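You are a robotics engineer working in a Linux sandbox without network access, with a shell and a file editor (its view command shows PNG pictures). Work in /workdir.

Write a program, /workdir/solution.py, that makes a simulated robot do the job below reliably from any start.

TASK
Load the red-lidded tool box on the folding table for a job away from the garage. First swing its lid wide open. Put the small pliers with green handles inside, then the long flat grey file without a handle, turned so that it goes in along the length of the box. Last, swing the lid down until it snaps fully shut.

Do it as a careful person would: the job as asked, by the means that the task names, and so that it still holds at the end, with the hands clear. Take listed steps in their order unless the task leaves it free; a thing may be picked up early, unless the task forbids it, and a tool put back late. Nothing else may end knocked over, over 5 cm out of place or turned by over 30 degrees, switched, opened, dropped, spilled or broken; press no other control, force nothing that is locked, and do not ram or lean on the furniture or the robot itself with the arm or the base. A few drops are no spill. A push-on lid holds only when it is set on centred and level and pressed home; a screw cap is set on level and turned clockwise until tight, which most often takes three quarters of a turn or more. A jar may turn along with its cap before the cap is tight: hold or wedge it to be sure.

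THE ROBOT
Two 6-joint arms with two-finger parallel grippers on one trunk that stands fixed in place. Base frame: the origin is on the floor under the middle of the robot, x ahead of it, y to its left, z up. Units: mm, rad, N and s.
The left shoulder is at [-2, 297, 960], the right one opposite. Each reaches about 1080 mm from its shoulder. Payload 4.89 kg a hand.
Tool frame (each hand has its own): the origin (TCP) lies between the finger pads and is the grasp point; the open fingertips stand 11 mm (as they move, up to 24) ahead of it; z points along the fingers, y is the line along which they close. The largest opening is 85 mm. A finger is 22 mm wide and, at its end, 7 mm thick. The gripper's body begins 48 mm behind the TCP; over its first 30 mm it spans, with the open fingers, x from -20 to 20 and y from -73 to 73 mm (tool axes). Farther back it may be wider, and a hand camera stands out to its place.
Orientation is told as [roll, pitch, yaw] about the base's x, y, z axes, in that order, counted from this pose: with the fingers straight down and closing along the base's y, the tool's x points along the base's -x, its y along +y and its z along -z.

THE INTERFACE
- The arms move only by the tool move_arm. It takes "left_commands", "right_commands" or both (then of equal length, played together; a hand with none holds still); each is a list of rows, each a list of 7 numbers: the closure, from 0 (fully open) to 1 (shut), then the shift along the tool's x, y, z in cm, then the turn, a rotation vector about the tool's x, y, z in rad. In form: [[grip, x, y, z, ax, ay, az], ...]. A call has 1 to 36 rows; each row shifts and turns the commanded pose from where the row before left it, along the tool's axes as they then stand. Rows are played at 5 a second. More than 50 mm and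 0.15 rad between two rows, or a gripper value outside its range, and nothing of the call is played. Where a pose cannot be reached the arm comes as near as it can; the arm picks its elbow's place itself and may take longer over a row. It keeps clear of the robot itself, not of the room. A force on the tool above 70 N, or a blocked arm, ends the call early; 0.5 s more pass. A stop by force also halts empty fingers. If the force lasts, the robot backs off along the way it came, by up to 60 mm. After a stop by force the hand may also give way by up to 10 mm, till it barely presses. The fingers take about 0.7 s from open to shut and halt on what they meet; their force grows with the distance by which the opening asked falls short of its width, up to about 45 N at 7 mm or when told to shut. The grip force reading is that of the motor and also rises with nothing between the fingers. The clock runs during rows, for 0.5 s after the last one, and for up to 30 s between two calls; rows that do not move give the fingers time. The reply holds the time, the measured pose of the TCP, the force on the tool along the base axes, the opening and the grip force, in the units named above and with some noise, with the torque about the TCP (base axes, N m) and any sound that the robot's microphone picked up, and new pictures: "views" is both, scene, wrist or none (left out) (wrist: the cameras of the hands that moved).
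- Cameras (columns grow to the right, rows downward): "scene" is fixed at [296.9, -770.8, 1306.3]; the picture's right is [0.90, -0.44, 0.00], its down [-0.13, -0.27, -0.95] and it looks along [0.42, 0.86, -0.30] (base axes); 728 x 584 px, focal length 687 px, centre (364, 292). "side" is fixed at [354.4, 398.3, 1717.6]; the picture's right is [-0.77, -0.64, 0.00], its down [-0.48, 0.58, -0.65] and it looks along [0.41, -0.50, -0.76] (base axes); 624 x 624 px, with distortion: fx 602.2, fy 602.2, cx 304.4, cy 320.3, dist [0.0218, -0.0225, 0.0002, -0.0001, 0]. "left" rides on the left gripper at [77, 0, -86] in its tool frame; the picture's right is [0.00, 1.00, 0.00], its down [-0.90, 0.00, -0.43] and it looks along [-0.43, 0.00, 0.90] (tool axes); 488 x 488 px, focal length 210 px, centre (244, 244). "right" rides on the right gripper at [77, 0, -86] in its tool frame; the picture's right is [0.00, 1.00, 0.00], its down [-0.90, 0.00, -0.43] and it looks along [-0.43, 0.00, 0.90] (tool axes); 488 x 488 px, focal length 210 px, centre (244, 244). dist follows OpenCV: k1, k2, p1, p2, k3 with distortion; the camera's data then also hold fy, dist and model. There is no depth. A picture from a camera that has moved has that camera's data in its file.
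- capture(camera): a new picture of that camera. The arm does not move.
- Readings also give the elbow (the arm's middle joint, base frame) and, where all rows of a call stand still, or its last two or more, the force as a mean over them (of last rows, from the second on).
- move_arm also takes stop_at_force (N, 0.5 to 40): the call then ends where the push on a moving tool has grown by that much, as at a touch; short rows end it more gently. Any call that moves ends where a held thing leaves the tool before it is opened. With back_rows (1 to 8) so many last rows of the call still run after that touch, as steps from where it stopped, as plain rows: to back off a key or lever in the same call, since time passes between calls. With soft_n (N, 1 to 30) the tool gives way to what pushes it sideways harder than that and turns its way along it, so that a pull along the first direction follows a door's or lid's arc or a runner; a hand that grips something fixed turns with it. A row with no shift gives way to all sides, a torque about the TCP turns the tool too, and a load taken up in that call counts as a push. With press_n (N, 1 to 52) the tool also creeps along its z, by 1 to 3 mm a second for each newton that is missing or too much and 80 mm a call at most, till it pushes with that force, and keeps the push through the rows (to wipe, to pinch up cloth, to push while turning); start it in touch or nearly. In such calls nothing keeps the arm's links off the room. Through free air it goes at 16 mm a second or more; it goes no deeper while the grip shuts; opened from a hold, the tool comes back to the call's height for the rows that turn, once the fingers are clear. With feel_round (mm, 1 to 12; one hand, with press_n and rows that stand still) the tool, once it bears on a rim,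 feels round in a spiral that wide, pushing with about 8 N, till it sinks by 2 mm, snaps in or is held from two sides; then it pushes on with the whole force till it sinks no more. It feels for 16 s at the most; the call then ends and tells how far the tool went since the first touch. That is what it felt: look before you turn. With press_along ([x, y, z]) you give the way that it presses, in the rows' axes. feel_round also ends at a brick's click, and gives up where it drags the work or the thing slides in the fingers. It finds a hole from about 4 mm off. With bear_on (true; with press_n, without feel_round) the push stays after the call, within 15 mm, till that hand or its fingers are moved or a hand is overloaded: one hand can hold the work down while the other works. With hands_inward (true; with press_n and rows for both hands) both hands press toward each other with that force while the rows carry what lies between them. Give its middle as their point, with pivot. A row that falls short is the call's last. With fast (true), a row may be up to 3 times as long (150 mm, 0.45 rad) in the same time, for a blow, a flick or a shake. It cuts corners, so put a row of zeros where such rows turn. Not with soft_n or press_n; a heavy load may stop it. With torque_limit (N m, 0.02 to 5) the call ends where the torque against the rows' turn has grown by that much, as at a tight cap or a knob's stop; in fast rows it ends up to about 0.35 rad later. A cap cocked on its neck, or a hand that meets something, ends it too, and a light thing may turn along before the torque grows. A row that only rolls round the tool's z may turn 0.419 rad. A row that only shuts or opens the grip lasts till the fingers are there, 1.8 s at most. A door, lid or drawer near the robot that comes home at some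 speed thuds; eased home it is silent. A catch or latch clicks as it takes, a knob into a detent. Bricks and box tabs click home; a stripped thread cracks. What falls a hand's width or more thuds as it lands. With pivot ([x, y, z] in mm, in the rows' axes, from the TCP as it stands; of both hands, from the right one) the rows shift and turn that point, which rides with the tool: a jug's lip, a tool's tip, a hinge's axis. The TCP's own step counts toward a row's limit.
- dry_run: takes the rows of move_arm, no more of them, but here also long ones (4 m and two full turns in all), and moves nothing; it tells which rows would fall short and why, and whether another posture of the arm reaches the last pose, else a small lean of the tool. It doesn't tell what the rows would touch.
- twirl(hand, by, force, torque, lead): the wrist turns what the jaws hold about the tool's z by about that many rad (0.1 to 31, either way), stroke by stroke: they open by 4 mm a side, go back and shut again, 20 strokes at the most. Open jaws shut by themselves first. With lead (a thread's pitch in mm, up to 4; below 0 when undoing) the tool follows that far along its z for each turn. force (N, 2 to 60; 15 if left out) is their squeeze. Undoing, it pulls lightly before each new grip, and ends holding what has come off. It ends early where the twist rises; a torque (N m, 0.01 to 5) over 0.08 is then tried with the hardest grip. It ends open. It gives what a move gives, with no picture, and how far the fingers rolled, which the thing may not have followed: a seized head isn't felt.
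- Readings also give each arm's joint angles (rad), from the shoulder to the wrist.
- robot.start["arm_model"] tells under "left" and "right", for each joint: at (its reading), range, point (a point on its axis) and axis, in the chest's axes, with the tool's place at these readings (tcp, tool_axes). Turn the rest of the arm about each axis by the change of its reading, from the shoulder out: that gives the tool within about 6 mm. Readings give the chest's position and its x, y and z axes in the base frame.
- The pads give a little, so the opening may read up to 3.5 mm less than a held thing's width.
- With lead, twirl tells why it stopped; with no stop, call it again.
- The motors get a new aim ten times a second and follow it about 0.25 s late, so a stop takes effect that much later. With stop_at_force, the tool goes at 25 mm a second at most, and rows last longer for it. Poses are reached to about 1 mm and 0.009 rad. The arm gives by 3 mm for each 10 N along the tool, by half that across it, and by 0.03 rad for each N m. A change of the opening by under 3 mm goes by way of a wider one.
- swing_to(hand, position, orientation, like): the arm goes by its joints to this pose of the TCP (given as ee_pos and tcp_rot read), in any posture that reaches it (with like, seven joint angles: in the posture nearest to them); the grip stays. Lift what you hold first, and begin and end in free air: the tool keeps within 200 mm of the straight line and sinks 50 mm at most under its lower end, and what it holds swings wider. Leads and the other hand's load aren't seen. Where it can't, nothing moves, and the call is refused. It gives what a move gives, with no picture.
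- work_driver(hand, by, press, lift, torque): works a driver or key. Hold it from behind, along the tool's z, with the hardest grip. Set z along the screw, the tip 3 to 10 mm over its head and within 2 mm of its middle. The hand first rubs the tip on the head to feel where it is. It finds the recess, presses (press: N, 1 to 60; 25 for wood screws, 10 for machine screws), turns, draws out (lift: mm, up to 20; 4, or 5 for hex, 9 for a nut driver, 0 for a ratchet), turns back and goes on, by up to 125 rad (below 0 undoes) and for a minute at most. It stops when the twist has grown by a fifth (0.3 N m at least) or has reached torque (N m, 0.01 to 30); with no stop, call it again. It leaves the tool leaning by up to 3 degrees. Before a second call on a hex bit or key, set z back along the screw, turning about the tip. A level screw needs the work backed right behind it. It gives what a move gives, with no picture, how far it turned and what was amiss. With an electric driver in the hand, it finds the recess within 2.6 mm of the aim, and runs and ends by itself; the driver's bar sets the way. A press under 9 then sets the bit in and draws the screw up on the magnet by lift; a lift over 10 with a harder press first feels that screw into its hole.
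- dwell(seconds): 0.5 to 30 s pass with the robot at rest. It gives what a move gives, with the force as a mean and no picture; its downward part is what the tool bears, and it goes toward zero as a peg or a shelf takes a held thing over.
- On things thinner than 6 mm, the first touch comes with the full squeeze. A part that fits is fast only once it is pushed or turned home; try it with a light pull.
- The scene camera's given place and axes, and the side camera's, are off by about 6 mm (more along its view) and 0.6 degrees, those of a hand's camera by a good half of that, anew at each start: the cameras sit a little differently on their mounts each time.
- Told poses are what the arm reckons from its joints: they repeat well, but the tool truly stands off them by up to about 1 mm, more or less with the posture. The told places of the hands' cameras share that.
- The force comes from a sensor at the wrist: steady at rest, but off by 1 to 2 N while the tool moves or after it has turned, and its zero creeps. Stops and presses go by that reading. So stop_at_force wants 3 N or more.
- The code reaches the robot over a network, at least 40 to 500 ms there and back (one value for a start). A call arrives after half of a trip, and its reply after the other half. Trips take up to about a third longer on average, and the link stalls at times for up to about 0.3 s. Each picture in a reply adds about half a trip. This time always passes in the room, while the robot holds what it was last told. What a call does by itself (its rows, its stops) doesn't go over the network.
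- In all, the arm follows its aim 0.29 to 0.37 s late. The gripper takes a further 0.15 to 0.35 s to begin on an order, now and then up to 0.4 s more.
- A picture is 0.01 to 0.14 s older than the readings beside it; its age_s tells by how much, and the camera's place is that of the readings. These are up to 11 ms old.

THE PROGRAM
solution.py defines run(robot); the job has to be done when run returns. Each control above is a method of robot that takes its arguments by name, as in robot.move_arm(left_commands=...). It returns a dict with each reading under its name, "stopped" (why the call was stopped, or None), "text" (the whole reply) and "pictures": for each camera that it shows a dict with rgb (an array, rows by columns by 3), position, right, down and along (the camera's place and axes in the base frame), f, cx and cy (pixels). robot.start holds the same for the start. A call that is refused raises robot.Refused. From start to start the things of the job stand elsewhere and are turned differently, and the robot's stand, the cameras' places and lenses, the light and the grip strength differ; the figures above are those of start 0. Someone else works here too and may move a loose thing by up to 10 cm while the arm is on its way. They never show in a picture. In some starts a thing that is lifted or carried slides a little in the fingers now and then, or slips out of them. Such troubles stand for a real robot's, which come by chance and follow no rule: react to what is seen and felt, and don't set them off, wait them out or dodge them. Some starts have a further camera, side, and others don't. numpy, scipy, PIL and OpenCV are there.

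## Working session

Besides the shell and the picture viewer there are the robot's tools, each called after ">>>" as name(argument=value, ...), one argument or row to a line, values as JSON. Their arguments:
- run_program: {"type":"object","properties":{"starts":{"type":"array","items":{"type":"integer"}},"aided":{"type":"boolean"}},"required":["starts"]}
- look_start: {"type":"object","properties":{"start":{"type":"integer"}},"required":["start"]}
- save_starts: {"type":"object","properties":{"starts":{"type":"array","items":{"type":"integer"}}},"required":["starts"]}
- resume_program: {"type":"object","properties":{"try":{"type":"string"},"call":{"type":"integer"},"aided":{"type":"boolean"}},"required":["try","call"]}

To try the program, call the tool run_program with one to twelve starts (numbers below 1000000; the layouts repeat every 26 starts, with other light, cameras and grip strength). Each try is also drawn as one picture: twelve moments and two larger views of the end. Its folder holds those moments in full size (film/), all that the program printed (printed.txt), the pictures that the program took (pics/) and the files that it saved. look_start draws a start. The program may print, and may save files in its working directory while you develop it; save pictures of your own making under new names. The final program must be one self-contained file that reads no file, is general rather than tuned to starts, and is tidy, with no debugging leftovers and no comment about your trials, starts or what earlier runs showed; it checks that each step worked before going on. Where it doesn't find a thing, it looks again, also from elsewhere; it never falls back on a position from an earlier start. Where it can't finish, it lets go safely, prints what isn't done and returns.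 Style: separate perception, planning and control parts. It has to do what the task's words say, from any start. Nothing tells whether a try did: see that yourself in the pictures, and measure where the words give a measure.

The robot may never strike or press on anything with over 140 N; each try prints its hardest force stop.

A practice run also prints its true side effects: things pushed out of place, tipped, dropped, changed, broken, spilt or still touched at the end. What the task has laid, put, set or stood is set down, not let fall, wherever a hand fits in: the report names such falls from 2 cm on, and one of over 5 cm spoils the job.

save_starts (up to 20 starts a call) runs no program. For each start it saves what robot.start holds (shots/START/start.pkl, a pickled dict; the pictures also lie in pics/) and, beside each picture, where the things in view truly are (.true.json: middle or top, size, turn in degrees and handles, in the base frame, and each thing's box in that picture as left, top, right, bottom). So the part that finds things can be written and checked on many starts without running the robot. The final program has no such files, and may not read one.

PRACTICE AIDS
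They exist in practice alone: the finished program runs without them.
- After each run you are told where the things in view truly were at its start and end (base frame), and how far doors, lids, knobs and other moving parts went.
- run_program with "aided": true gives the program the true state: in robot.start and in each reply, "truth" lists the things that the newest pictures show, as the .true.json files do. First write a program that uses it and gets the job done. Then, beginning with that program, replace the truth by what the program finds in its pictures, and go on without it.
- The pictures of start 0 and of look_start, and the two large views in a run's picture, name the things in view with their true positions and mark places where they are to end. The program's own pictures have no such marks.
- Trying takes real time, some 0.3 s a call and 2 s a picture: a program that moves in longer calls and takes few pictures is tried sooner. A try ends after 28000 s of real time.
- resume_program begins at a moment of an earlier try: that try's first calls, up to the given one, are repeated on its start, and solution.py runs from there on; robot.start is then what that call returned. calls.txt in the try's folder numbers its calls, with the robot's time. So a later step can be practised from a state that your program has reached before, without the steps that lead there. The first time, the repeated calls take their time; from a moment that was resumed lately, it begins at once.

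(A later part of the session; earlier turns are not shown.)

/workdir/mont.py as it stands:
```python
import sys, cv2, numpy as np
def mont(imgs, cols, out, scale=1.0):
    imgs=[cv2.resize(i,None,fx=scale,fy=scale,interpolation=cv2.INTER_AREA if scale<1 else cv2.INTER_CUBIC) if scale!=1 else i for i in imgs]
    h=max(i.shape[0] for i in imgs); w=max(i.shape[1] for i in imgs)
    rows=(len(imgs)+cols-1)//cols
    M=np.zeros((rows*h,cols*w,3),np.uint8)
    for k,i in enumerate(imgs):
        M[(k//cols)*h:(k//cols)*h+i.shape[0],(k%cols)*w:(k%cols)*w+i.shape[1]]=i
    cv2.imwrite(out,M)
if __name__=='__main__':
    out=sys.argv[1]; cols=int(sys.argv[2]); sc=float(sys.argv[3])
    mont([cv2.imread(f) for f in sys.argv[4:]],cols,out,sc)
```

View /workdir/v/a.png

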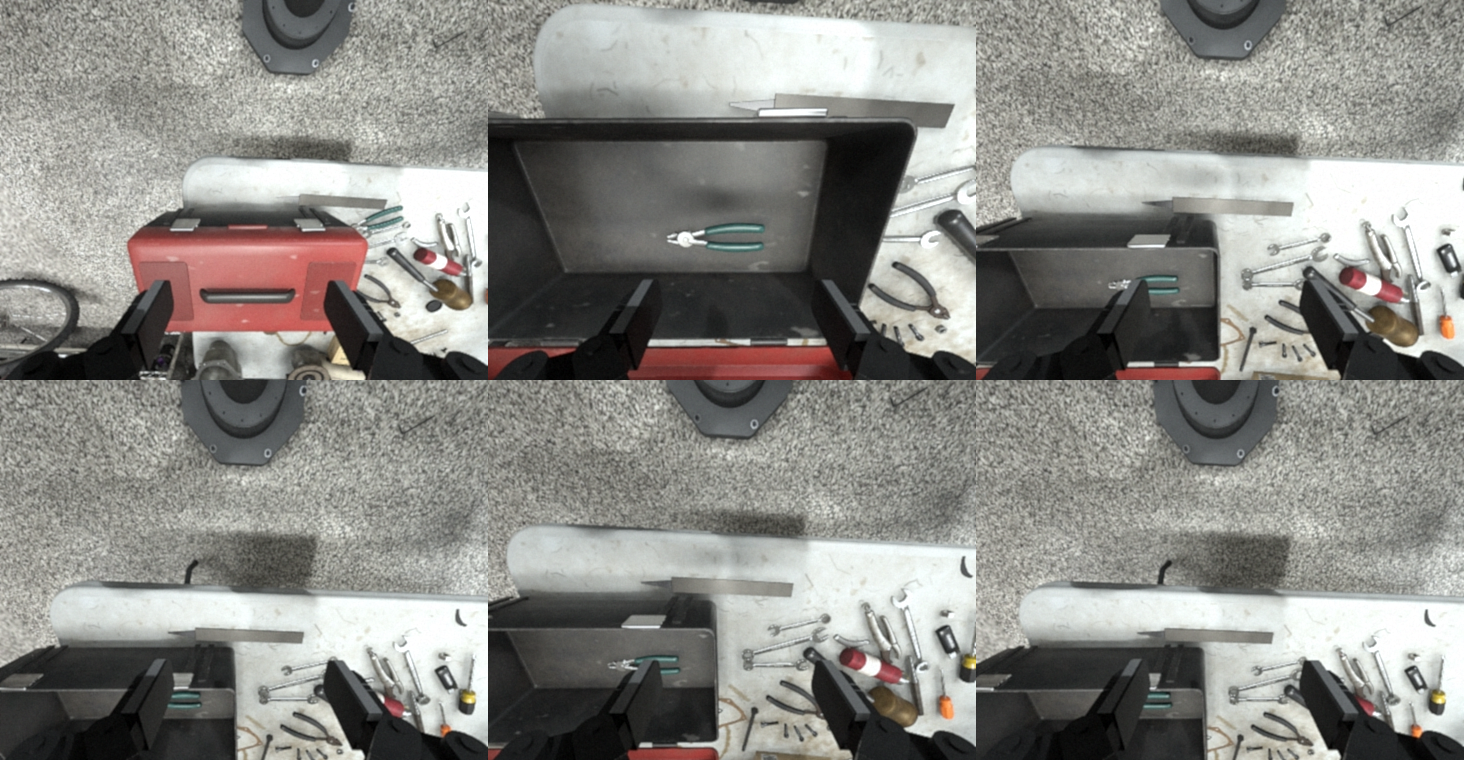

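```bash
cd /workdir && ls && wc -l src/* && cat src/2_perception.py
```

```text
build.sh
c1.py
c2.py
c3.py
c4.py
c5.py
c6.py
c7.py
c8.py
cal.pkl
cal2.pkl
cv.py
e1.py
e2.py
e3.py
e4.py
e5.py
e6.py
ik.py
lg.py
lib0.py
mont.py
pics
rp.py
runs
shots
sol.py
solution.py
spy.py
src
src_v11
start0
summ.py
t1.py
t10.py
t11.py
t12.py
t13.py
t14.py
t15.py
t16.py
t17.py
t18.py
t19.py
t2.py
t20.py
t21.py
t22.py
t23.py
t24.py
t25.py
t26.py
t27.py
t28.py
t29.py
t3.py
t30.py
t31.py
t32.py
t4.py
t5.py
t6.py
t7.py
t8.py
t9.py
tl.py
v
  293 src/1_models.py
  494 src/2_perception.py
  196 src/3_planning.py
  125 src/4_control.py
  341 src/5_job.py
 1449 total


# ======================================================================================
# Perception
# ======================================================================================

def sample(image, pixels):
    """Values of an image at pixels given as [..., (column, row)]; zero outside it."""
    flat = np.clip(pixels, -1e4, 1e4).astype(np.float32).reshape(-1, 2)
    padded = np.zeros((-(-len(flat) // 1024) * 1024, 2), np.float32)
    padded[:len(flat)] = flat
    values = cv2.remap(image, padded.reshape(-1, 1024, 2), None, cv2.INTER_LINEAR)
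    return values.ravel()[:len(flat)].reshape(pixels.shape[:-1])


def blur(image, sigma):
    return cv2.GaussianBlur(image, (0, 0), sigma)


class Mount:
    """How a camera truly sits: its shift and turn from the told pose, in its own axes."""
    SPREAD = np.array([2.5, 2.5, 5.0, 0.004, 0.004, 0.004])

    def __init__(self):
        self.error = np.zeros(6)
        self.brightest = None
        self.calibrated = False

    def calibrate(self, view):
        """Fit the mount to the open finger pads, which stay dark while the background changes."""
        self.brightest = view.grey if self.brightest is None else np.maximum(self.brightest, view.grey)
        half, tip = view.opening / 2.0, tip_reach(view.opening)
        edges = [((10, half + 1.5, tip - 2.5), (10, half + 5.0, tip - 2.5), (0, 0, 1), 6),
                 ((5, half, tip), (-5, half, tip), (0, -1, 0), 8),
                 ((-11, half, tip - 7), (-11, half, tip - 30), (0, -1, 0), 12)]
        points, normals = [], []
        for mirror, (start, end, outward, count) in itertools.product(((1, -1, 1), (1, 1, 1)), edges):
            line = view.tool.to_base(np.linspace(start, end, count) * mirror)
            run = view.project(line[-1]) - view.project(line[0])
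            normal = np.array([run[1], -run[0]]) / np.linalg.norm(run)
            away = view.project(line[0] + view.tool.axes @ np.multiply(outward, mirror)) - view.project(line[0])
            points.append(line)
            normals.append(np.tile(normal * np.sign(normal @ away), (count, 1)))
        points, normals = np.concatenate(points), np.concatenate(normals)
        traces = [Trace(-self.brightest, lambda error: view.project(points, error), normals, 1.0)]
        error = np.zeros(6)
        for reach in (16, 8, 4, 2, 2):
            error, agreement = pull_to_edges(error, np.zeros(6), self.SPREAD, traces, reach)
        if agreement > 0.7:
            self.error, self.calibrated = error, True


class View:
    """A picture with its camera. That of a hand also has the hand's pose and opening."""

    def __init__(self, picture, mount=None, tool=None, opening=None):
        self.picture, self.tool, self.opening = picture, tool, opening
        self.mount = mount or Mount()
        axes = np.stack([picture[key] for key in ("right", "down", "along")], 1)
        self.told = Pose(np.asarray(picture["position"], float), Rotation.from_matrix(axes).as_matrix())
        self.focal = np.array([picture["f"], picture.get("fy", picture["f"])], float)
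        self.centre = np.array([picture["cx"], picture["cy"]], float) - 0.5
        self.shape = picture["rgb"].shape[:2]

    def pose(self, error=None):
        error = self.mount.error if error is None else error
        return Pose(self.told.to_base(error[:3]), self.told.axes @ turn(error[3:]))

    def depth(self, points):
        return self.pose().to_local(points)[..., 2]

    def project(self, points, error=None):
        local = self.pose(error).to_local(points)
        flat = local[..., :2] / np.maximum(local[..., 2:], 1e-3)
        if self.picture.get("dist") is not None:
            k1, k2, _, _, k3 = self.picture["dist"]
            square = np.minimum((flat ** 2).sum(-1, keepdims=True), 1.0)
            flat = flat * (1.0 + square * (k1 + square * (k2 + square * k3)))
        return flat * self.focal + self.centre

    def rays(self, pixels):
        flat = (np.asarray(pixels, float) - self.centre) / self.focal
        return np.concatenate([flat, np.ones_like(flat[..., :1])], -1) @ self.pose().axes.T

    def on_level(self, pixels, z):
        """Where the rays through pixels meet a level plane; far away where they do not."""
        origin, rays = self.pose().position, self.rays(pixels)
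        return origin + rays * (z - origin[2]) / np.minimum(rays[..., 2:], -1e-3)

    @cached_property
    def colours(self):
        """The red, green and blue planes, with the colour cast taken out."""
        rgb = self.picture["rgb"][..., :3].astype(np.float32)
        high, low = rgb.max(2), rgb.min(2)
        plain = rgb[(high > 50) & (high < 250) & (high - low < 0.35 * high)]
        if len(plain) > 500:
            cast = np.median(plain / plain.mean(1, keepdims=True), 0)
            rgb = np.minimum(rgb / cast, 255.0 / cast.max())
        return cv2.split(rgb)

    @cached_property
    def grey(self):
        return self.picture["rgb"][..., :3].astype(np.float32).mean(2)

    @cached_property
    def shade(self):
        """Brightness on a scale where a contrast is the same in light and in shadow."""
        return np.log(self.grey + 12.0)

    @cached_property
    def warmth(self):
        red, _, blue = self.colours
        return np.log(red + 12.0) - np.log(blue + 12.0)

    @cached_property
    def redness(self):
        red, green, blue = self.colours
        return red - green - np.abs(green - blue)

    @cached_property
    def red_share(self):
        """Redness in per cent of the light that there is, so the same in light and in shadow."""
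        return 100.0 * blur(self.redness, 0.6) / blur(self.colours[0] + 20.0, 0.6)

    @cached_property
    def is_red(self):
        return np.clip((blur(self.red_share, 0.8) - 10.0) / 12.0, 0.0, 1.0)

    @cached_property
    def is_teal(self):
        red, green, blue = (blur(plane, 0.7) for plane in self.colours)
        tealness = np.minimum(green, blue + 6.0) - red - np.maximum(blue - green, 0.0)
        return np.clip((tealness / (green + 20.0) - 0.05) / 0.10, 0.0, 1.0)

    @cached_property
    def is_busy(self):
        """High at edges and on the speckled floor, low on the bare table."""
        smooth = blur(self.shade, 0.7)
        slope = np.hypot(cv2.Sobel(smooth, -1, 1, 0), cv2.Sobel(smooth, -1, 0, 1)) / 8.0
        return np.clip((slope - 0.02) / 0.05, 0.0, 1.0)

    @cached_property
    def uncovered(self):
        """One where the camera's own hand is not in the way."""
        rows, columns = np.indices(self.shape)
        free = (np.minimum(rows, columns) > 1) & (rows < self.shape[0] - 2) & (columns < self.shape[1] - 2)
        if self.tool is not None:
            half, tip = self.opening / 2.0, tip_reach(self.opening)
            margin = 3.0 if self.mount.calibrated else 9.0
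            for side in (-1, 1):
                outer, inner, palm = self.project(self.tool.to_base(
                    [(10, side * (half + 8), tip - 2), (-11, side * half, tip), (16, 0, -48)]))
                skyline = outer[1] - margin + 0.42 * np.maximum(side * (columns - outer[0]), 0.0)
                free &= (rows < skyline) | (side * (columns - inner[0]) < -margin)
                free &= rows < palm[1] - margin
        return free.astype(np.float32)

    def cover(self, points):
        """One where the convex hull of points lies in the picture."""
        mask = np.zeros(self.shape, np.float32)
        ahead = points[self.depth(points) > 5.0]
        if len(ahead) > 2:
            cv2.fillConvexPoly(mask, cv2.convexHull(np.round(self.project(ahead)).astype(np.int32)), 1.0)
        return mask

    def surface(self, box, inside):
        """One where the picture shows the box's floor and the foot of its walls, or else the level round it."""
        def ring(grow, height):
            return box.frame.to_base(rounded_outline(*(box.HALF + grow), 12.0, height))

        if inside:
            shown = self.cover(ring(-box.WALL, box.FLOOR))
            if not box.holds(self.pose().position):
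                shown *= self.cover(ring(-box.WALL, box.RIM))
        else:
            shown = 1.0 - self.cover(np.concatenate([ring(2.0, box.RIM), ring(-box.TAPER, 0.0)]))
        return self.uncovered * shown * (1.0 - self.cover(box.lid_frame.to_base(box.lid_shell())))


# ---- fitting ---------------------------------------------------------------------------

@dataclass
class Trace:
    """Points on a model's outline in an image whose values fall along their normals."""
    image: np.ndarray
    locate: object
    normals: np.ndarray
    noise: float


def steepest_fall(image, pixels, normals, reach):
    """How far along its normal from each pixel the image falls fastest, and by how much."""
    steps = np.arange(-reach - 1.0, reach + 1.01, 0.25)
    profile = sample(image, pixels[:, None] + steps[:, None] * normals[:, None])
    fall, steps = profile[:, :-8] - profile[:, 8:], steps[4:-4]
    strength = fall.max(1)
    weight = np.maximum(fall - 0.6 * strength[:, None], 0.0) * (np.abs(steps - steps[fall.argmax(1), None]) < 2.0)
    return (weight * steps).sum(1) / (weight.sum(1) + 1e-9), strength


def pull_to_edges(numbers, prior, spread, traces, reach):
    """Fit a model's numbers to the edges within reach. Also gives the share of points that agree."""
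    targets = []
    for trace in traces:
        pixels = trace.locate(numbers)
        offset, strength = steepest_fall(trace.image, pixels, trace.normals, reach)
        targets.append(((pixels * trace.normals).sum(1) + offset, strength > 12.0))

    def misses(trial):
        return [((trace.locate(trial) * trace.normals).sum(1) - target)[found]
                for trace, (target, found) in zip(traces, targets)]

    def residuals(trial):
        scale = reach / 4.0
        tempered = [np.sign(miss) * scale * np.sqrt(np.log1p((miss / scale) ** 2)) / trace.noise
                    for trace, miss in zip(traces, misses(trial))]
        return np.concatenate(tempered + [(trial - prior) / spread])

    numbers = least_squares(residuals, numbers, x_scale=spread, max_nfev=20).x
    agreeing = sum((np.abs(miss) < trace.noise).sum() for trace, miss in zip(traces, misses(numbers)))
    return numbers, agreeing / max(sum(len(trace.normals) for trace in traces), 1)


def climb(score, start, spread, rounds=8, count=150):
    """The numbers near start with the best score, by a cross-entropy search, and that score."""
    random = np.random.default_rng(0)
    best, spread = np.asarray(start, float), np.asarray(spread, float)
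    for _ in range(rounds):
        trials = np.vstack([best, best + spread * random.standard_normal((count, len(best)))])
        elite = trials[np.argsort(-score(trials))[:count // 10]]
        best, spread = elite.mean(0), 0.3 * spread + 0.7 * elite.std(0)
    return best, float(score(best[None])[0])


def blobs(mask, least_area, most):
    """The pixels of the largest patches of a mask."""
    _, labels, stats, _ = cv2.connectedComponentsWithStats(mask.astype(np.uint8))
    areas = stats[1:, cv2.CC_STAT_AREA]
    return [np.argwhere(labels == index + 1)[:, ::-1] for index in np.argsort(-areas)[:most]
            if areas[index] >= least_area]


# ---- the box ---------------------------------------------------------------------------

def lid_overlap(views, trials):
    """For each set of box numbers, the overlap over the union of the lid and all red, summed over views."""
    corners = grid((-1, 1), (-1, 1), (-1, 1)) * (Box.LID_HALF - 3.0) + Box.LID_MIDDLE
    points = np.array([Box(*numbers).lid_frame.to_base(corners) for numbers in trials])
    scores = np.zeros(len(trials))
    for view in views:
        red, shown = view.is_red[::4, ::4] * view.uncovered[::4, ::4], view.uncovered[::4, ::4]
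        other, all_red = shown - red, red.sum() + 1.0
        for index, pixels in enumerate(np.clip(view.project(points) / 4.0, -1e3, 1e3)):
            lid = cv2.fillConvexPoly(np.zeros_like(red), cv2.convexHull(np.round(pixels).astype(np.int32)), 1.0)
            scores[index] += np.vdot(lid, red) / (all_red + np.vdot(lid, other))
    return scores


def silhouette(view, box, shell):
    """Points along the outline of a convex part of the lid, and their outward normals in the picture."""
    shell = shell[view.depth(box.lid_frame.to_base(shell)) > 20.0]
    points, normals = [], []
    if len(shell) > 2:
        pixels = view.project(box.lid_frame.to_base(shell))
        hull = cv2.convexHull(pixels.astype(np.float32), returnPoints=False)[:, 0]
        for first, second in zip(hull, np.roll(hull, -1)):
            run = pixels[second] - pixels[first]
            count = int(min(np.linalg.norm(run) / 5.0 + 0.6, 100))
            points += [shell[first] + (shell[second] - shell[first]) * (k + 0.5) / count for k in range(count)]
            normals += [np.array([run[1], -run[0]]) / max(np.linalg.norm(run), 1e-9)] * count
    return np.reshape(points, (-1, 3)), np.reshape(normals, (-1, 2))


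def plate_edges(view, box):
    """Points on the upright edges of the latch plates, and their normals away from the red."""
    inner, outer = Box.PLATE_EDGES
    points = grid([Box.LID_FRONT], (-outer, -inner, inner, outer), np.linspace(7.0, 19.0, 5))
    middles = points * (1, 0, 1) + np.sign(points) * (0, (inner + outer) / 2.0, 0)
    normals = view.project(box.lid_frame.to_base(middles)) - view.project(box.lid_frame.to_base(points))
    return points, normals / np.linalg.norm(normals, axis=1, keepdims=True)


def lid_trace(view, box, fine):
    """The edges of the red lid in a view, less its fittings, its glaring top and what the hand covers."""
    shell = Box.lid_shell()
    from_below = view.pose().position[2] < box.table + box.RIM
    if from_below:  # The body hides all of a shut lid that lies under the line of sight to its seam.
        eye = box.lid_frame.to_local(view.pose().position)
        shell = shell[shell[:, 0] < Box.LID_FRONT + Box.LID_CORNER]
        hidden = shell[0, 2] + (shell[:, 0] - Box.LID_FRONT) * eye[2] / (eye[0] - Box.LID_FRONT)
        shell[:, 2] = np.maximum(shell[:, 2], hidden)
    points, normals = silhouette(view, box, shell)
    aside = np.abs(points[:, 1])
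    fittings = (points[:, 0] < -200.0) & (points[:, 2] < 30.0) & ((aside < 42.0) | (np.abs(aside - 112.0) < 32.0))
    keep = ~fittings & ~(from_below & (points[:, 2] > 35.0))
    points, normals = points[keep], normals[keep]
    if from_below:
        points, normals = map(np.concatenate, zip((points, normals), plate_edges(view, box)))
    if not len(points):
        return None
    keep = sample(view.uncovered, view.project(box.lid_frame.to_base(points))) > 0.99
    if not keep.any():
        return None
    return Trace(view.redness if fine else 1.5 * view.red_share,
                 lambda numbers: view.project(Box(*numbers).lid_frame.to_base(points[keep])),
                 normals[keep], 2.0 if view.mount.calibrated else 8.0)


def fit_box(views, guess, spread):
    """The box whose lid best fits the red outline, and the share of the outline that agrees."""
    numbers, agreement = guess.numbers, 0.0
    for reach in (20, 12, 6, 3, 2):
        traces = [trace for trace in (lid_trace(view, Box(*numbers), reach <= 3) for view in views) if trace]
        if sum(len(trace.normals) for trace in traces) < 30:
            return guess, 0.0
        numbers, agreement = pull_to_edges(numbers, guess.numbers, np.asarray(spread, float), traces, reach)
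    return Box(*numbers), agreement


def find_box(views):
    """Search the views for the shut box, facing the robot and within its reach."""
    seeds = []
    for view in views:
        for patch in blobs(view.is_red * view.uncovered > 0.5, 400, 3):
            spots = view.pose().position + view.rays(patch.mean(0)) * np.arange(200.0, 2200.0, 25.0)[:, None]
            seeds += [(x, y, z - Box.HINGE[2] - Box.LID_MIDDLE[2], yaw, 0.0)
                      for x, y, z in spots if 350 < x < 1200 and abs(y) < 800 and 550 < z < 1200
                      for yaw in range(-60, 61, 20)]
    if not seeds:
        return None
    seed = seeds[int(np.argmax(lid_overlap(views, seeds)))]
    numbers, overlap = climb(lambda trials: lid_overlap(views, trials), seed, (35, 35, 25, 10, 0), rounds=14)
    return fit_box(views, Box(*numbers), (25, 25, 25, 8, 0.01))[0] if overlap > 0.4 else None


def find_box_again(views, last):
    """Search the table round the box's last place, with the lid shut, open or in between."""
    def score(trials):
        return lid_overlap(views, trials)

    found = [climb(score, replace(last, lid=lid).numbers, (50, 50, 0, 10, 8)) for lid in (0.0, 50.0, Box.LID_STOP)]
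    return Box(*max(found, key=lambda result: result[1])[0])


def measure_box(view, last):
    """The box and its lid's angle as a view shows them, on the same table as before; or None."""
    box, agreement = fit_box([view], last, (20, 20, 0.01, 5, 10))
    if agreement < 0.65:
        box, agreement = fit_box([view], find_box_again([view], last), (20, 20, 0.01, 5, 10))
    if box.lid > Box.LID_BALANCE:
        box, agreement = fit_box([view], replace(box, lid=Box.LID_STOP), (20, 20, 0.01, 5, 0.001))
        box = replace(box, lid=Box.LID_STOP)
    return box if agreement > 0.55 else None


# ---- the tools -------------------------------------------------------------------------

def find_pliers(view, box, inside, near, radius):
    """The pliers within radius of a point, by their two green sleeves, and how sure that is."""
    level = box.table + (box.FLOOR if inside else 0.0)
    height = level + Pliers.THICKNESS / 2.0 + 1.0
    surface = view.surface(box, inside)
    on_sleeve = grid(between(29, 105, 6), (-3.5, 0.0, 3.5), [0])
    beside = np.concatenate([grid(between(29, 105, 6), (-8.5, 8.5), [0]), grid((15, 20, 114, 119), (-2, 2), [0])])
    along, across = np.concatenate([on_sleeve, beside]).T[:2]
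    weights = np.r_[np.full(len(on_sleeve), 0.25 / len(on_sleeve)), np.full(len(beside), -0.25 / len(beside))]
    field = (2.0 * view.is_teal - 1.0) * surface

    def read(image, trials):
        plan = Pliers.on_handles(along, across, np.clip(trials[:, 3], -2.0, Pliers.MAX_SPREAD + 2.0))
        spots = (plan[..., 0] + 1j * plan[..., 1] - Pliers.MIDDLE) * np.exp(1j * np.radians(trials[:, 2, None, None]))
        spots += trials[:, 0, None, None] + 1j * trials[:, 1, None, None]
        return sample(image, view.project(np.stack([spots.real, spots.imag, np.full(spots.shape, height)], -1)))

    def score(trials):
        return (read(field, trials) @ weights).sum(1)

    found = []
    for patch in blobs(view.is_teal * surface > 0.5, 15, 6):
        spots = view.on_level(patch, height)[:, :2]
        middle = spots.mean(0)
        if np.linalg.norm(middle - near[:2]) > radius:
            continue
        axis = np.linalg.eigh(np.cov(spots.T))[1][:, 1]
        for way in (axis, -axis):
            yaw, normal = np.degrees(np.arctan2(way[1], way[0])), np.array([-way[1], way[0]])
            seeds = np.array([(*(middle - side * normal * (14.0 + 0.58 * spread) - slide * way),
                               yaw - side * (2.0 + spread / 2.0), spread)
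                              for side in (-1, 0, 1) for spread in range(0, 29, 4) for slide in (-25, -12, 0, 12, 25)])
            found.append(climb(score, seeds[int(np.argmax(score(seeds)))], (3, 3, 4, 3), rounds=12))
    if not found:
        return None, 0.0
    numbers, match = max(found, key=lambda result: result[1])
    shown = float(read(surface, numbers[None]).mean())
    joint = numbers[:2] - Pliers.MIDDLE * about("z", numbers[2])[:2, 0]
    pliers = Pliers(*joint, level, wrap(numbers[2]), float(np.clip(numbers[3], 0.0, Pliers.MAX_SPREAD)))
    return pliers, match / max(shown, 0.4)


def scan_for_blade(view, layers, level, centre, radius, step, yaws):
    """The best match of a flat strip of the blade's size that is lower in tone than its ground."""
    count = int((radius + 0.6 * File.BLADE) / step)
    offsets = step * np.arange(-count, count + 1)
    xs, ys = np.meshgrid(centre[0] + offsets, centre[1] + offsets)
    pixels = view.project(np.stack([xs, ys, np.full(xs.shape, level + File.THICKNESS)], -1))
    sheet = np.dstack([sample(image, pixels) for image in (view.shade, *layers)])
    too_far = np.hypot(*np.meshgrid(offsets, offsets)) > radius
    inner, outer = round((File.WIDTH / 2.0 - 2.2) / step), round((File.WIDTH / 2.0 + 1.8) / step)

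    def lengthwise(image, length):
        """The mean along the rows over that length."""
        return cv2.blur(image, (2 * round(length / 2.0 / step) + 1, 1), borderType=cv2.BORDER_CONSTANT)

    best = (-1.0, None)
    for yaw in yaws:
        warp = cv2.getRotationMatrix2D((count, count), float(yaw), 1.0)
        shade, tone, shown = cv2.split(lengthwise(cv2.warpAffine(sheet, warp, xs.shape), 10.0))
        shown = ((np.roll(shown, outer, 0) > 0.99) & (np.roll(shown, -outer, 0) > 0.99)).astype(np.float32)
        steps = [np.roll(tone, side * outer, 0) - np.roll(tone, side * inner, 0) for side in (-1, 1)]
        contrast = np.maximum(np.minimum(*steps), 0.0)
        unevenness = cv2.morphologyEx(shade, cv2.MORPH_GRADIENT, np.ones((2 * round(6.0 / step) + 1, 1)))
        evidence = shown * contrast / (contrast + 0.04) * np.clip((0.3 - unevenness) / 0.15, 0.0, 1.0)
        on_blade = lengthwise(evidence, File.BLADE)
        past_ends = 1.3 * lengthwise(evidence, 1.3 * File.BLADE) - on_blade
        match = (on_blade - past_ends) / np.maximum(lengthwise(shown, File.BLADE), 0.7)
        match[too_far] = -1.0
        _, top, _, spot = cv2.minMaxLoc(match)
        if top > best[0]:
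            shift = about("z", yaw)[:2, :2] @ ((np.array(spot) - count) * step)
            best = (top, File(*(centre[:2] + shift), level, float(yaw)))
    return best[::-1]


def slide_to_ends(view, surface, file):
    """The file moved along itself to where the two square ends of its blade show best."""
    length = int(File.BLADE)
    lines = grid(np.arange(-length, length + 1), (-17.0, -9.0, 9.0, 17.0), [File.THICKNESS]).reshape(-1, 4, 3)
    pixels, window = view.project(file.frame.to_base(lines)), np.ones((5, 1))
    change = cv2.morphologyEx(sample(view.shade, pixels), cv2.MORPH_GRADIENT, window)
    change *= cv2.erode(sample(surface, pixels), window) > 0.99
    # An end crosses both lines on the blade; the edge of a shadow also crosses those beside it.
    ends = np.maximum(change[:, 1:3].min(1) - change[:, ::3].mean(1), 0.0)
    ends = cv2.dilate(ends / (ends + 0.1), window)[:, 0]
    slides = np.arange(length + 1) - length // 2
    score = np.convolve(ends[:-length] + ends[length:], np.full(9, 1 / 9), "same") - 0.002 * np.abs(slides)
    return file.shifted(slides[np.argmax(score)] * file.frame.axes[:, 0])


def find_file(view, box, inside, near, radius):
    """The file within radius of a point, by the long edges of its blade, and how sure that is."""
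    level = box.table + (box.FLOOR if inside else 0.0)
    surface = view.surface(box, inside) * (cv2.dilate(view.is_teal, np.ones((5, 5))) < 0.8)
    # The blade is warmer in colour than its ground and darker than the table. In the box it is lighter
    # than the floor if it lies flat, and darker if it leans.
    tones = (-view.shade - 1.5 * view.warmth, view.shade) if inside else (view.shade - 3.0 * view.warmth,)
    slant = 42.0 if inside else 90.0  # It is longer than the box is wide.
    found = []
    for tone in tones:
        yaws = box.yaw + 90.0 + np.arange(-slant, slant, 1.5)
        rough, _ = scan_for_blade(view, (tone, surface), level, near, radius, 2.0, yaws)
        yaws = rough.yaw + np.arange(-1.5, 1.51, 0.3)
        found.append(scan_for_blade(view, (tone, surface), level, rough.frame.position, 14.0, 0.5, yaws))
    file, sureness = max(found, key=lambda result: result[1])
    return slide_to_ends(view, surface, file), sureness


# Each finder with the sureness that counts. One sleeve is enough for pliers: they may stand on edge.
FINDERS = {Pliers: (find_pliers, 0.35), File: (find_file, 0.6)}


def find_tool(kind, view, box, inside, near, radius, strictness=1.0):
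    """The tool of that kind in the box or on the table, if the view shows it surely enough."""
    finder, least = FINDERS[kind]
    tool, sureness = finder(view, box, inside, near, radius)
    return tool if sureness > strictness * least and box.holds(tool.middle) == inside else None


class Clutter:
    """What a view tells of the ground round a tool: 0 where it is bare, 1 on other things and off its edge."""
    UNSEEN = 0.25

    def __init__(self, view, box, tool, others):
        self.view, self.level = view, tool.level
        surface = view.surface(box, box.holds(tool.middle))
        self.image = view.is_busy * surface + self.UNSEEN * (1.0 - surface)
        for other in others:
            self.image = np.maximum(self.image, view.cover(other.body))
        self.own = cKDTree(tool.body[:, :2])

    def at(self, points):
        """The mean over points, those on the tool itself counting as bare."""
        pixels = self.view.project(np.c_[points[:, :2], np.full(len(points), self.level + 2.0)])
        values = sample(self.image - self.UNSEEN, pixels) + self.UNSEEN
        return float(np.mean(values * (self.own.query(points[:, :2])[0] > 5.0)))
```

```bash
cd /workdir && cat src/1_models.py && cat rp.py && cat build.sh
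```

```text
"""Load the tool box: swing its lid open, put in the pliers and then the file, and shut it.

Units are mm, N and degrees. Points are in the robot's base frame unless said otherwise.
The file has five parts: models of the things, perception, planning, control and the job.
"""
import itertools
from dataclasses import dataclass, replace
from functools import cached_property, lru_cache

import cv2
import numpy as np
from scipy.optimize import least_squares
from scipy.spatial import cKDTree
from scipy.spatial.transform import Rotation


# ======================================================================================
# Models: geometry, the hand, the box and the two tools
# ======================================================================================

UP = np.array([0.0, 0.0, 1.0])
FULL_OPENING = 85.0


def turn(rotation_vector):
    """The rotation matrix of a rotation vector in rad."""
    return cv2.Rodrigues(np.asarray(rotation_vector, float))[0]


def about(axis, degrees):
    """The rotation matrix of a turn about "x", "y" or "z"."""
    return turn(np.radians(degrees) * np.eye(3)["xyz".index(axis)])


def wrap(degrees):
    return (degrees + 180.0) % 360.0 - 180.0


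def grid(xs, ys, zs):
    return np.array(list(itertools.product(xs, ys, zs)), float)


def between(low, high, step):
    return np.linspace(low, high, max(2, int(np.ceil(abs(high - low) / step)) + 1))


def tool_axes(heading=0.0, pitch=0.0, roll=0.0):
    """Fingers down, with the camera behind them; a pitch leans them toward the heading."""
    return about("z", heading) @ about("y", -pitch) @ about("x", roll) @ np.diag([-1.0, 1.0, -1.0])


@dataclass(frozen=True)
class Pose:
    position: np.ndarray
    axes: np.ndarray

    def to_base(self, points):
        return np.asarray(points, float) @ self.axes.T + self.position

    def to_local(self, points):
        return (np.asarray(points, float) - self.position) @ self.axes

    def shifted(self, shift):
        return Pose(self.position + shift, self.axes)

    def backed(self, distance):
        """A hand's pose drawn back along its fingers."""
        return self.shifted(-distance * self.axes[:, 2])

    @property
    def heading(self):
        return float(np.degrees(np.arctan2(-self.axes[0, 1], self.axes[1, 1])))


def tip_reach(opening):
    """How far the fingertips stand ahead of the TCP: they swing forward as they close."""
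    sine = 0.656 - (FULL_OPENING - opening) / 114.3
    return 11.0 + 53.8 * (np.sqrt(1.0 - sine ** 2) - 0.755)


@lru_cache(maxsize=None)
def hand_shell(opening):
    """Points on the outside of a hand and its camera, in the tool's frame."""
    tip, half = tip_reach(opening), opening / 2.0
    knuckle = 68.0 + 0.2 * max(opening - 55.0, 0.0)
    # Each section is z, least x, greatest x and half the width in y.
    gripper = [(tip, -11, 11, half + 8), (tip - 36, -11, 11, half + 17), (tip - 50, -20, 20, half + 32),
               (-68, -20, 20, knuckle), (-88, -20, 20, knuckle), (-96, -38, 38, 42), (-240, -40, 40, 42)]
    camera = [(-79, 66, 99, 14), (-116, 38, 99, 14)]
    socket = [(-79, -56, -35, 14), (-121, -56, -35, 14)]
    points = []
    for part in (gripper, camera, socket):
        for first, second in zip(part, part[1:]):
            for share in between(0.0, 1.0, 8.0 / abs(second[0] - first[0])):
                z, low, high, side = (1.0 - share) * np.array(first) + share * np.array(second)
                points += [grid((low, high), between(-side, side, 16), [z]),
                           grid(between(low, high, 16), (-side, side), [z])]
    return np.concatenate(points)


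def rounded_outline(half_x, half_y, radius, z):
    """Points round a rectangle with round corners."""
    x, y = half_x - radius, half_y - radius
    arc = np.radians(np.linspace(0.0, 90.0, 5))
    quarter = np.concatenate([grid([half_x], between(0, y, 30), [z]), grid(between(0, x, 30), [half_y], [z]),
                              np.stack([x + radius * np.cos(arc), y + radius * np.sin(arc), np.full(5, z)], 1)])
    return np.concatenate([quarter * (sx, sy, 1) for sx in (-1, 1) for sy in (-1, 1)])


def block_distance(points, half_sizes):
    """The signed distance of points from a block about the origin."""
    excess = np.abs(points) - half_sizes
    return np.linalg.norm(np.maximum(excess, 0.0), axis=-1) + np.minimum(excess.max(-1), 0.0)


@dataclass(frozen=True)
class Box:
    """The tool box. Its frame lies on the table under its middle, x to the hinge, y along it."""
    x: float
    y: float
    table: float
    yaw: float
    lid: float

    HALF = np.array([104.0, 200.0])
    RIM = 124.0
    FLOOR = 5.0
    WALL = 3.0
    TAPER = 8.0
    LATCH_PLATES = 8.0
    HINGE = np.array([105.5, 0.0, 125.0])
    LID_STOP = 105.0
    LID_BALANCE = 85.0  # Past this angle the lid leans back on its stop by itself.
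    # In the lid's frame, which lies on the hinge and has the box's axes when the lid is shut:
    LID_MIDDLE = np.array([-106.8, 0.0, 28.0])
    LID_HALF = np.array([103.5, 198.9, 28.0])
    LID_SECTIONS = ((-0.3, 0.0), (41.0, 1.0), (46.8, 2.1), (51.9, 5.5), (55.3, 10.5), (56.4, 16.2))
    LID_CORNER = 15.4
    LID_FRONT = LID_MIDDLE[0] - LID_HALF[0]
    TAB = np.array([-215.0, 0.0, 5.3])
    TAB_WIDTH = 70.0
    PLATE_EDGES = (93.3, 135.0)  # How far to either side the latch plates begin and end on the lid's front.

    @cached_property
    def frame(self):
        return Pose(np.array([self.x, self.y, self.table]), about("z", self.yaw))

    @cached_property
    def lid_frame(self):
        return Pose(self.frame.to_base(self.HINGE), self.frame.axes @ about("y", self.lid))

    @property
    def numbers(self):
        return np.array([self.x, self.y, self.table, self.yaw, self.lid])

    @staticmethod
    @lru_cache(maxsize=None)
    def lid_shell():
        """Points on the outside of the lid, in its frame."""
        sections = [rounded_outline(*(Box.LID_HALF[:2] - inset), max(Box.LID_CORNER - inset, 1.0), height)
                    for height, inset in Box.LID_SECTIONS]
        return np.concatenate(sections) + Box.LID_MIDDLE * (1, 0, 0)

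    def distance_from(self, other):
        """How far the corners lie from those of another box, at most."""
        corners = grid((-1, 1), (-1, 1), [0]) * (*self.HALF, 0.0)
        return np.linalg.norm(self.frame.to_base(corners) - other.frame.to_base(corners), axis=1).max()

    def holds(self, point):
        """Whether a point lies over the box's floor."""
        return bool(block_distance(self.frame.to_local(point)[:2], self.HALF) < 0.0)

    def off_wall(self, point):
        """The level direction that leads straight away from the nearest wall, inside or outside."""
        local = self.frame.to_local(point)[:2]
        excess = np.abs(local) - self.HALF
        way = np.sign(local) * np.maximum(excess - min(excess.max() - 1.0, 0.0), 0.0)
        return self.frame.axes[:, :2] @ way / np.linalg.norm(way) * (-1.0 if self.holds(point) else 1.0)

    def clearance(self, points, inside):
        """The least distance of points from the walls and the lid; below zero past a wall."""
        local = self.frame.to_local(points)
        height = local[..., 2]
        taper = self.TAPER * np.clip(1.0 - height / self.RIM, 0.0, 1.0)
        outward = block_distance(local[..., :2], self.HALF - taper[..., None])
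        if inside:
            beside = -outward - self.WALL
        else:
            plates = (local[..., 0] < 0.0) & (np.abs(np.abs(local[..., 1]) - 122.0) < 45.0)
            beside = outward - self.LATCH_PLATES * plates
        walls = np.where(height > self.RIM, np.hypot(np.maximum(beside, 0.0), height - self.RIM), beside)
        lid = block_distance(self.lid_frame.to_local(points) - self.LID_MIDDLE, self.LID_HALF)
        return float(min(walls.min(), lid.min()))


@dataclass(frozen=True)
class Hold:
    """A place where the fingers can close across a tool, and the way that it runs there."""
    point: np.ndarray
    direction: float
    cost: float


@dataclass(frozen=True)
class Tool:
    """A tool that lies flat on a level surface, with its frame on that surface.

    Each kind has the MIDDLE of the part that is seen and held, its WIDTH there, the OPENING of fingers that
    come down round it, that of fingers that STRADDLE its top to drag it, and the hand's LEANS as pitch and roll.
    """
    x: float
    y: float
    level: float
    yaw: float

    @cached_property
    def frame(self):
        return Pose(np.array([self.x, self.y, self.level]), about("z", self.yaw))

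    @property
    def middle(self):
        return self.frame.to_base([self.MIDDLE, 0.0, self.THICKNESS / 2.0])

    @property
    def half_length(self):
        return np.ptp(self.frame.to_local(self.body)[:, 0]) / 2.0

    def shifted(self, shift):
        return replace(self, x=self.x + shift[0], y=self.y + shift[1])


@dataclass(frozen=True)
class Pliers(Tool):
    """Their frame lies under the joint, with x toward the ends of the handles."""
    spread: float = 0.0

    NAME = "pliers"
    MIDDLE = 66.0
    THICKNESS = 12.0
    WIDTH = 12.3
    OPENING = 22.0
    STRADDLE = 30.0
    LEANS = ((0, 0), (0, 8), (0, -8), (15, 0), (-15, 0), (28, 0))
    MAX_SPREAD = 28.0
    SLEEVE = np.array([(28, 11.0), (36, 11.8), (44, 13.0), (56, 14.4), (68, 15.0), (80, 15.0), (92, 14.6), (106, 13.7)])

    @classmethod
    def on_handles(cls, along, across, spread):
        """Plan positions on both handles, as [..., handle, point, xy], for one or many spreads."""
        along = np.asarray(along, float)
        aside = np.interp(along, *cls.SLEEVE.T) + across
        angle = np.radians(np.asarray(spread, float) / 2.0)[..., None]
        one = np.stack([along * np.cos(angle) - aside * np.sin(angle),
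                        along * np.sin(angle) + aside * np.cos(angle)], -1)
        return np.stack([one, one * (1, -1)], -3)

    @cached_property
    def body(self):
        along, across = grid(between(26, 109, 6), (-6, 0, 6), [0]).T[:2]
        plan = np.concatenate([self.on_handles(along, across, self.spread).reshape(-1, 2),
                               grid(between(-28, 26, 6), (-10, 0, 10), [0])[:, :2]])
        return self.frame.to_base(np.c_[plan, np.full(len(plan), self.THICKNESS / 2.0)])

    def holds(self):
        for along, cost in ((66.0, 0.0), (55.0, 0.6), (80.0, 1.0)):
            for start, middle, end in self.on_handles([along - 10, along, along + 10], 0.0, self.spread):
                slant = np.degrees(np.arctan2(*(end - start)[::-1]))
                yield Hold(self.frame.to_base([*middle, 0.0]), self.yaw + slant, cost)


@dataclass(frozen=True)
class File(Tool):
    """Its frame lies under the middle of the blade. Room for the tang is left at both ends."""
    NAME = "file"
    MIDDLE = 0.0
    THICKNESS = 4.0
    WIDTH = 24.4
    OPENING = 38.0
    STRADDLE = 50.0
    LEANS = ((0, 0),)
    BLADE = 200.0
    TANG = 52.0

    @cached_property
    def body(self):
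        end, side, z = self.BLADE / 2.0, self.WIDTH / 2.0, [self.THICKNESS / 2.0]
        tang = grid(between(end, end + self.TANG, 6), (-4, 4), z)
        return self.frame.to_base(np.concatenate([grid(between(-end, end, 6), (-side, -4, 4, side), z),
                                                  tang, tang * (-1, 1, 1)]))

    def holds(self):
        for along in (0.0, -14.0, 14.0, -28.0, 28.0):
            yield Hold(self.frame.to_base([along, 0.0, 0.0]), self.yaw, abs(along) / 14.0)
"""replay helpers"""
import pickle, sys, numpy as np, cv2
import sol
from sol import *
from mont import mont
from lg import lab
np.set_printoptions(suppress=True,linewidth=200,precision=1)
def load(run): return pickle.load(open(f'/workdir/runs/{run}/calls.pkl','rb'))
def tp(r,side): return Pose(np.array(r[side+'_ee_pos'],float),Rotation.from_euler('xyz',r[side+'_tcp_rot']).as_matrix()@np.diag([-1.,1,-1]))
def views(run):
    """{call number: View}; 0 -> dict of start views"""
    start,calls=load(run); M={'left':Mount(),'right':Mount()}; R=dict(start); V={}
    def mk(side,pic):
        v=View(pic,M[side],tp(R,side),R[side+'_opening']); v.side=side
        if v.opening>84: M[side].calibrate(v)
        return v
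    V[0]={n:(mk(n,p) if n in M else View(p)) for n,p in start['pictures'].items()}
    who=[l.split()[1] for l in open(f'/workdir/runs/{run}/log.txt') if l[0].isdigit()]
    for i,(name,kw,r) in enumerate(calls,1):
        if isinstance(r,str): continue
        if name=='move_arm': R.update(r)
        if name=='capture':
            V[i]=mk(kw['camera'],r['pictures'][kw['camera']]); V[i].who=who[i-1]
    return V
def draw(v,pts,im=None,col=(0,255,0)):
    im=np.ascontiguousarray(v.picture['rgb'][...,:3]).copy() if im is None else im
    for p in v.project(pts[v.depth(pts)>5]):
        if np.abs(p).max()<2000: im[int(np.clip(round(p[1]),0,im.shape[0]-1)),int(np.clip(round(p[0]),0,im.shape[1]-1))]=col
    return im
def tracepts(v,b):
    t=lid_trace(v,b,True); im=v.picture['rgb'][...,:3].copy()
    if t:
        for p in t.locate(b.numbers): cv2.circle(im,(int(round(p[0])),int(round(p[1]))),1,(0,255,0),-1)
    return im
#!/bin/bash
cd /workdir && cat src/[1-5]_*.py > sol.py && if [ "$1" = final ]; then cp sol.py solution.py; else cat sol.py spy.py > solution.py; fi
if [ "$1" = drop ]; then sed -i "s/^DROP = ()/DROP = ('pliers', 'file')/" solution.py; fi
```

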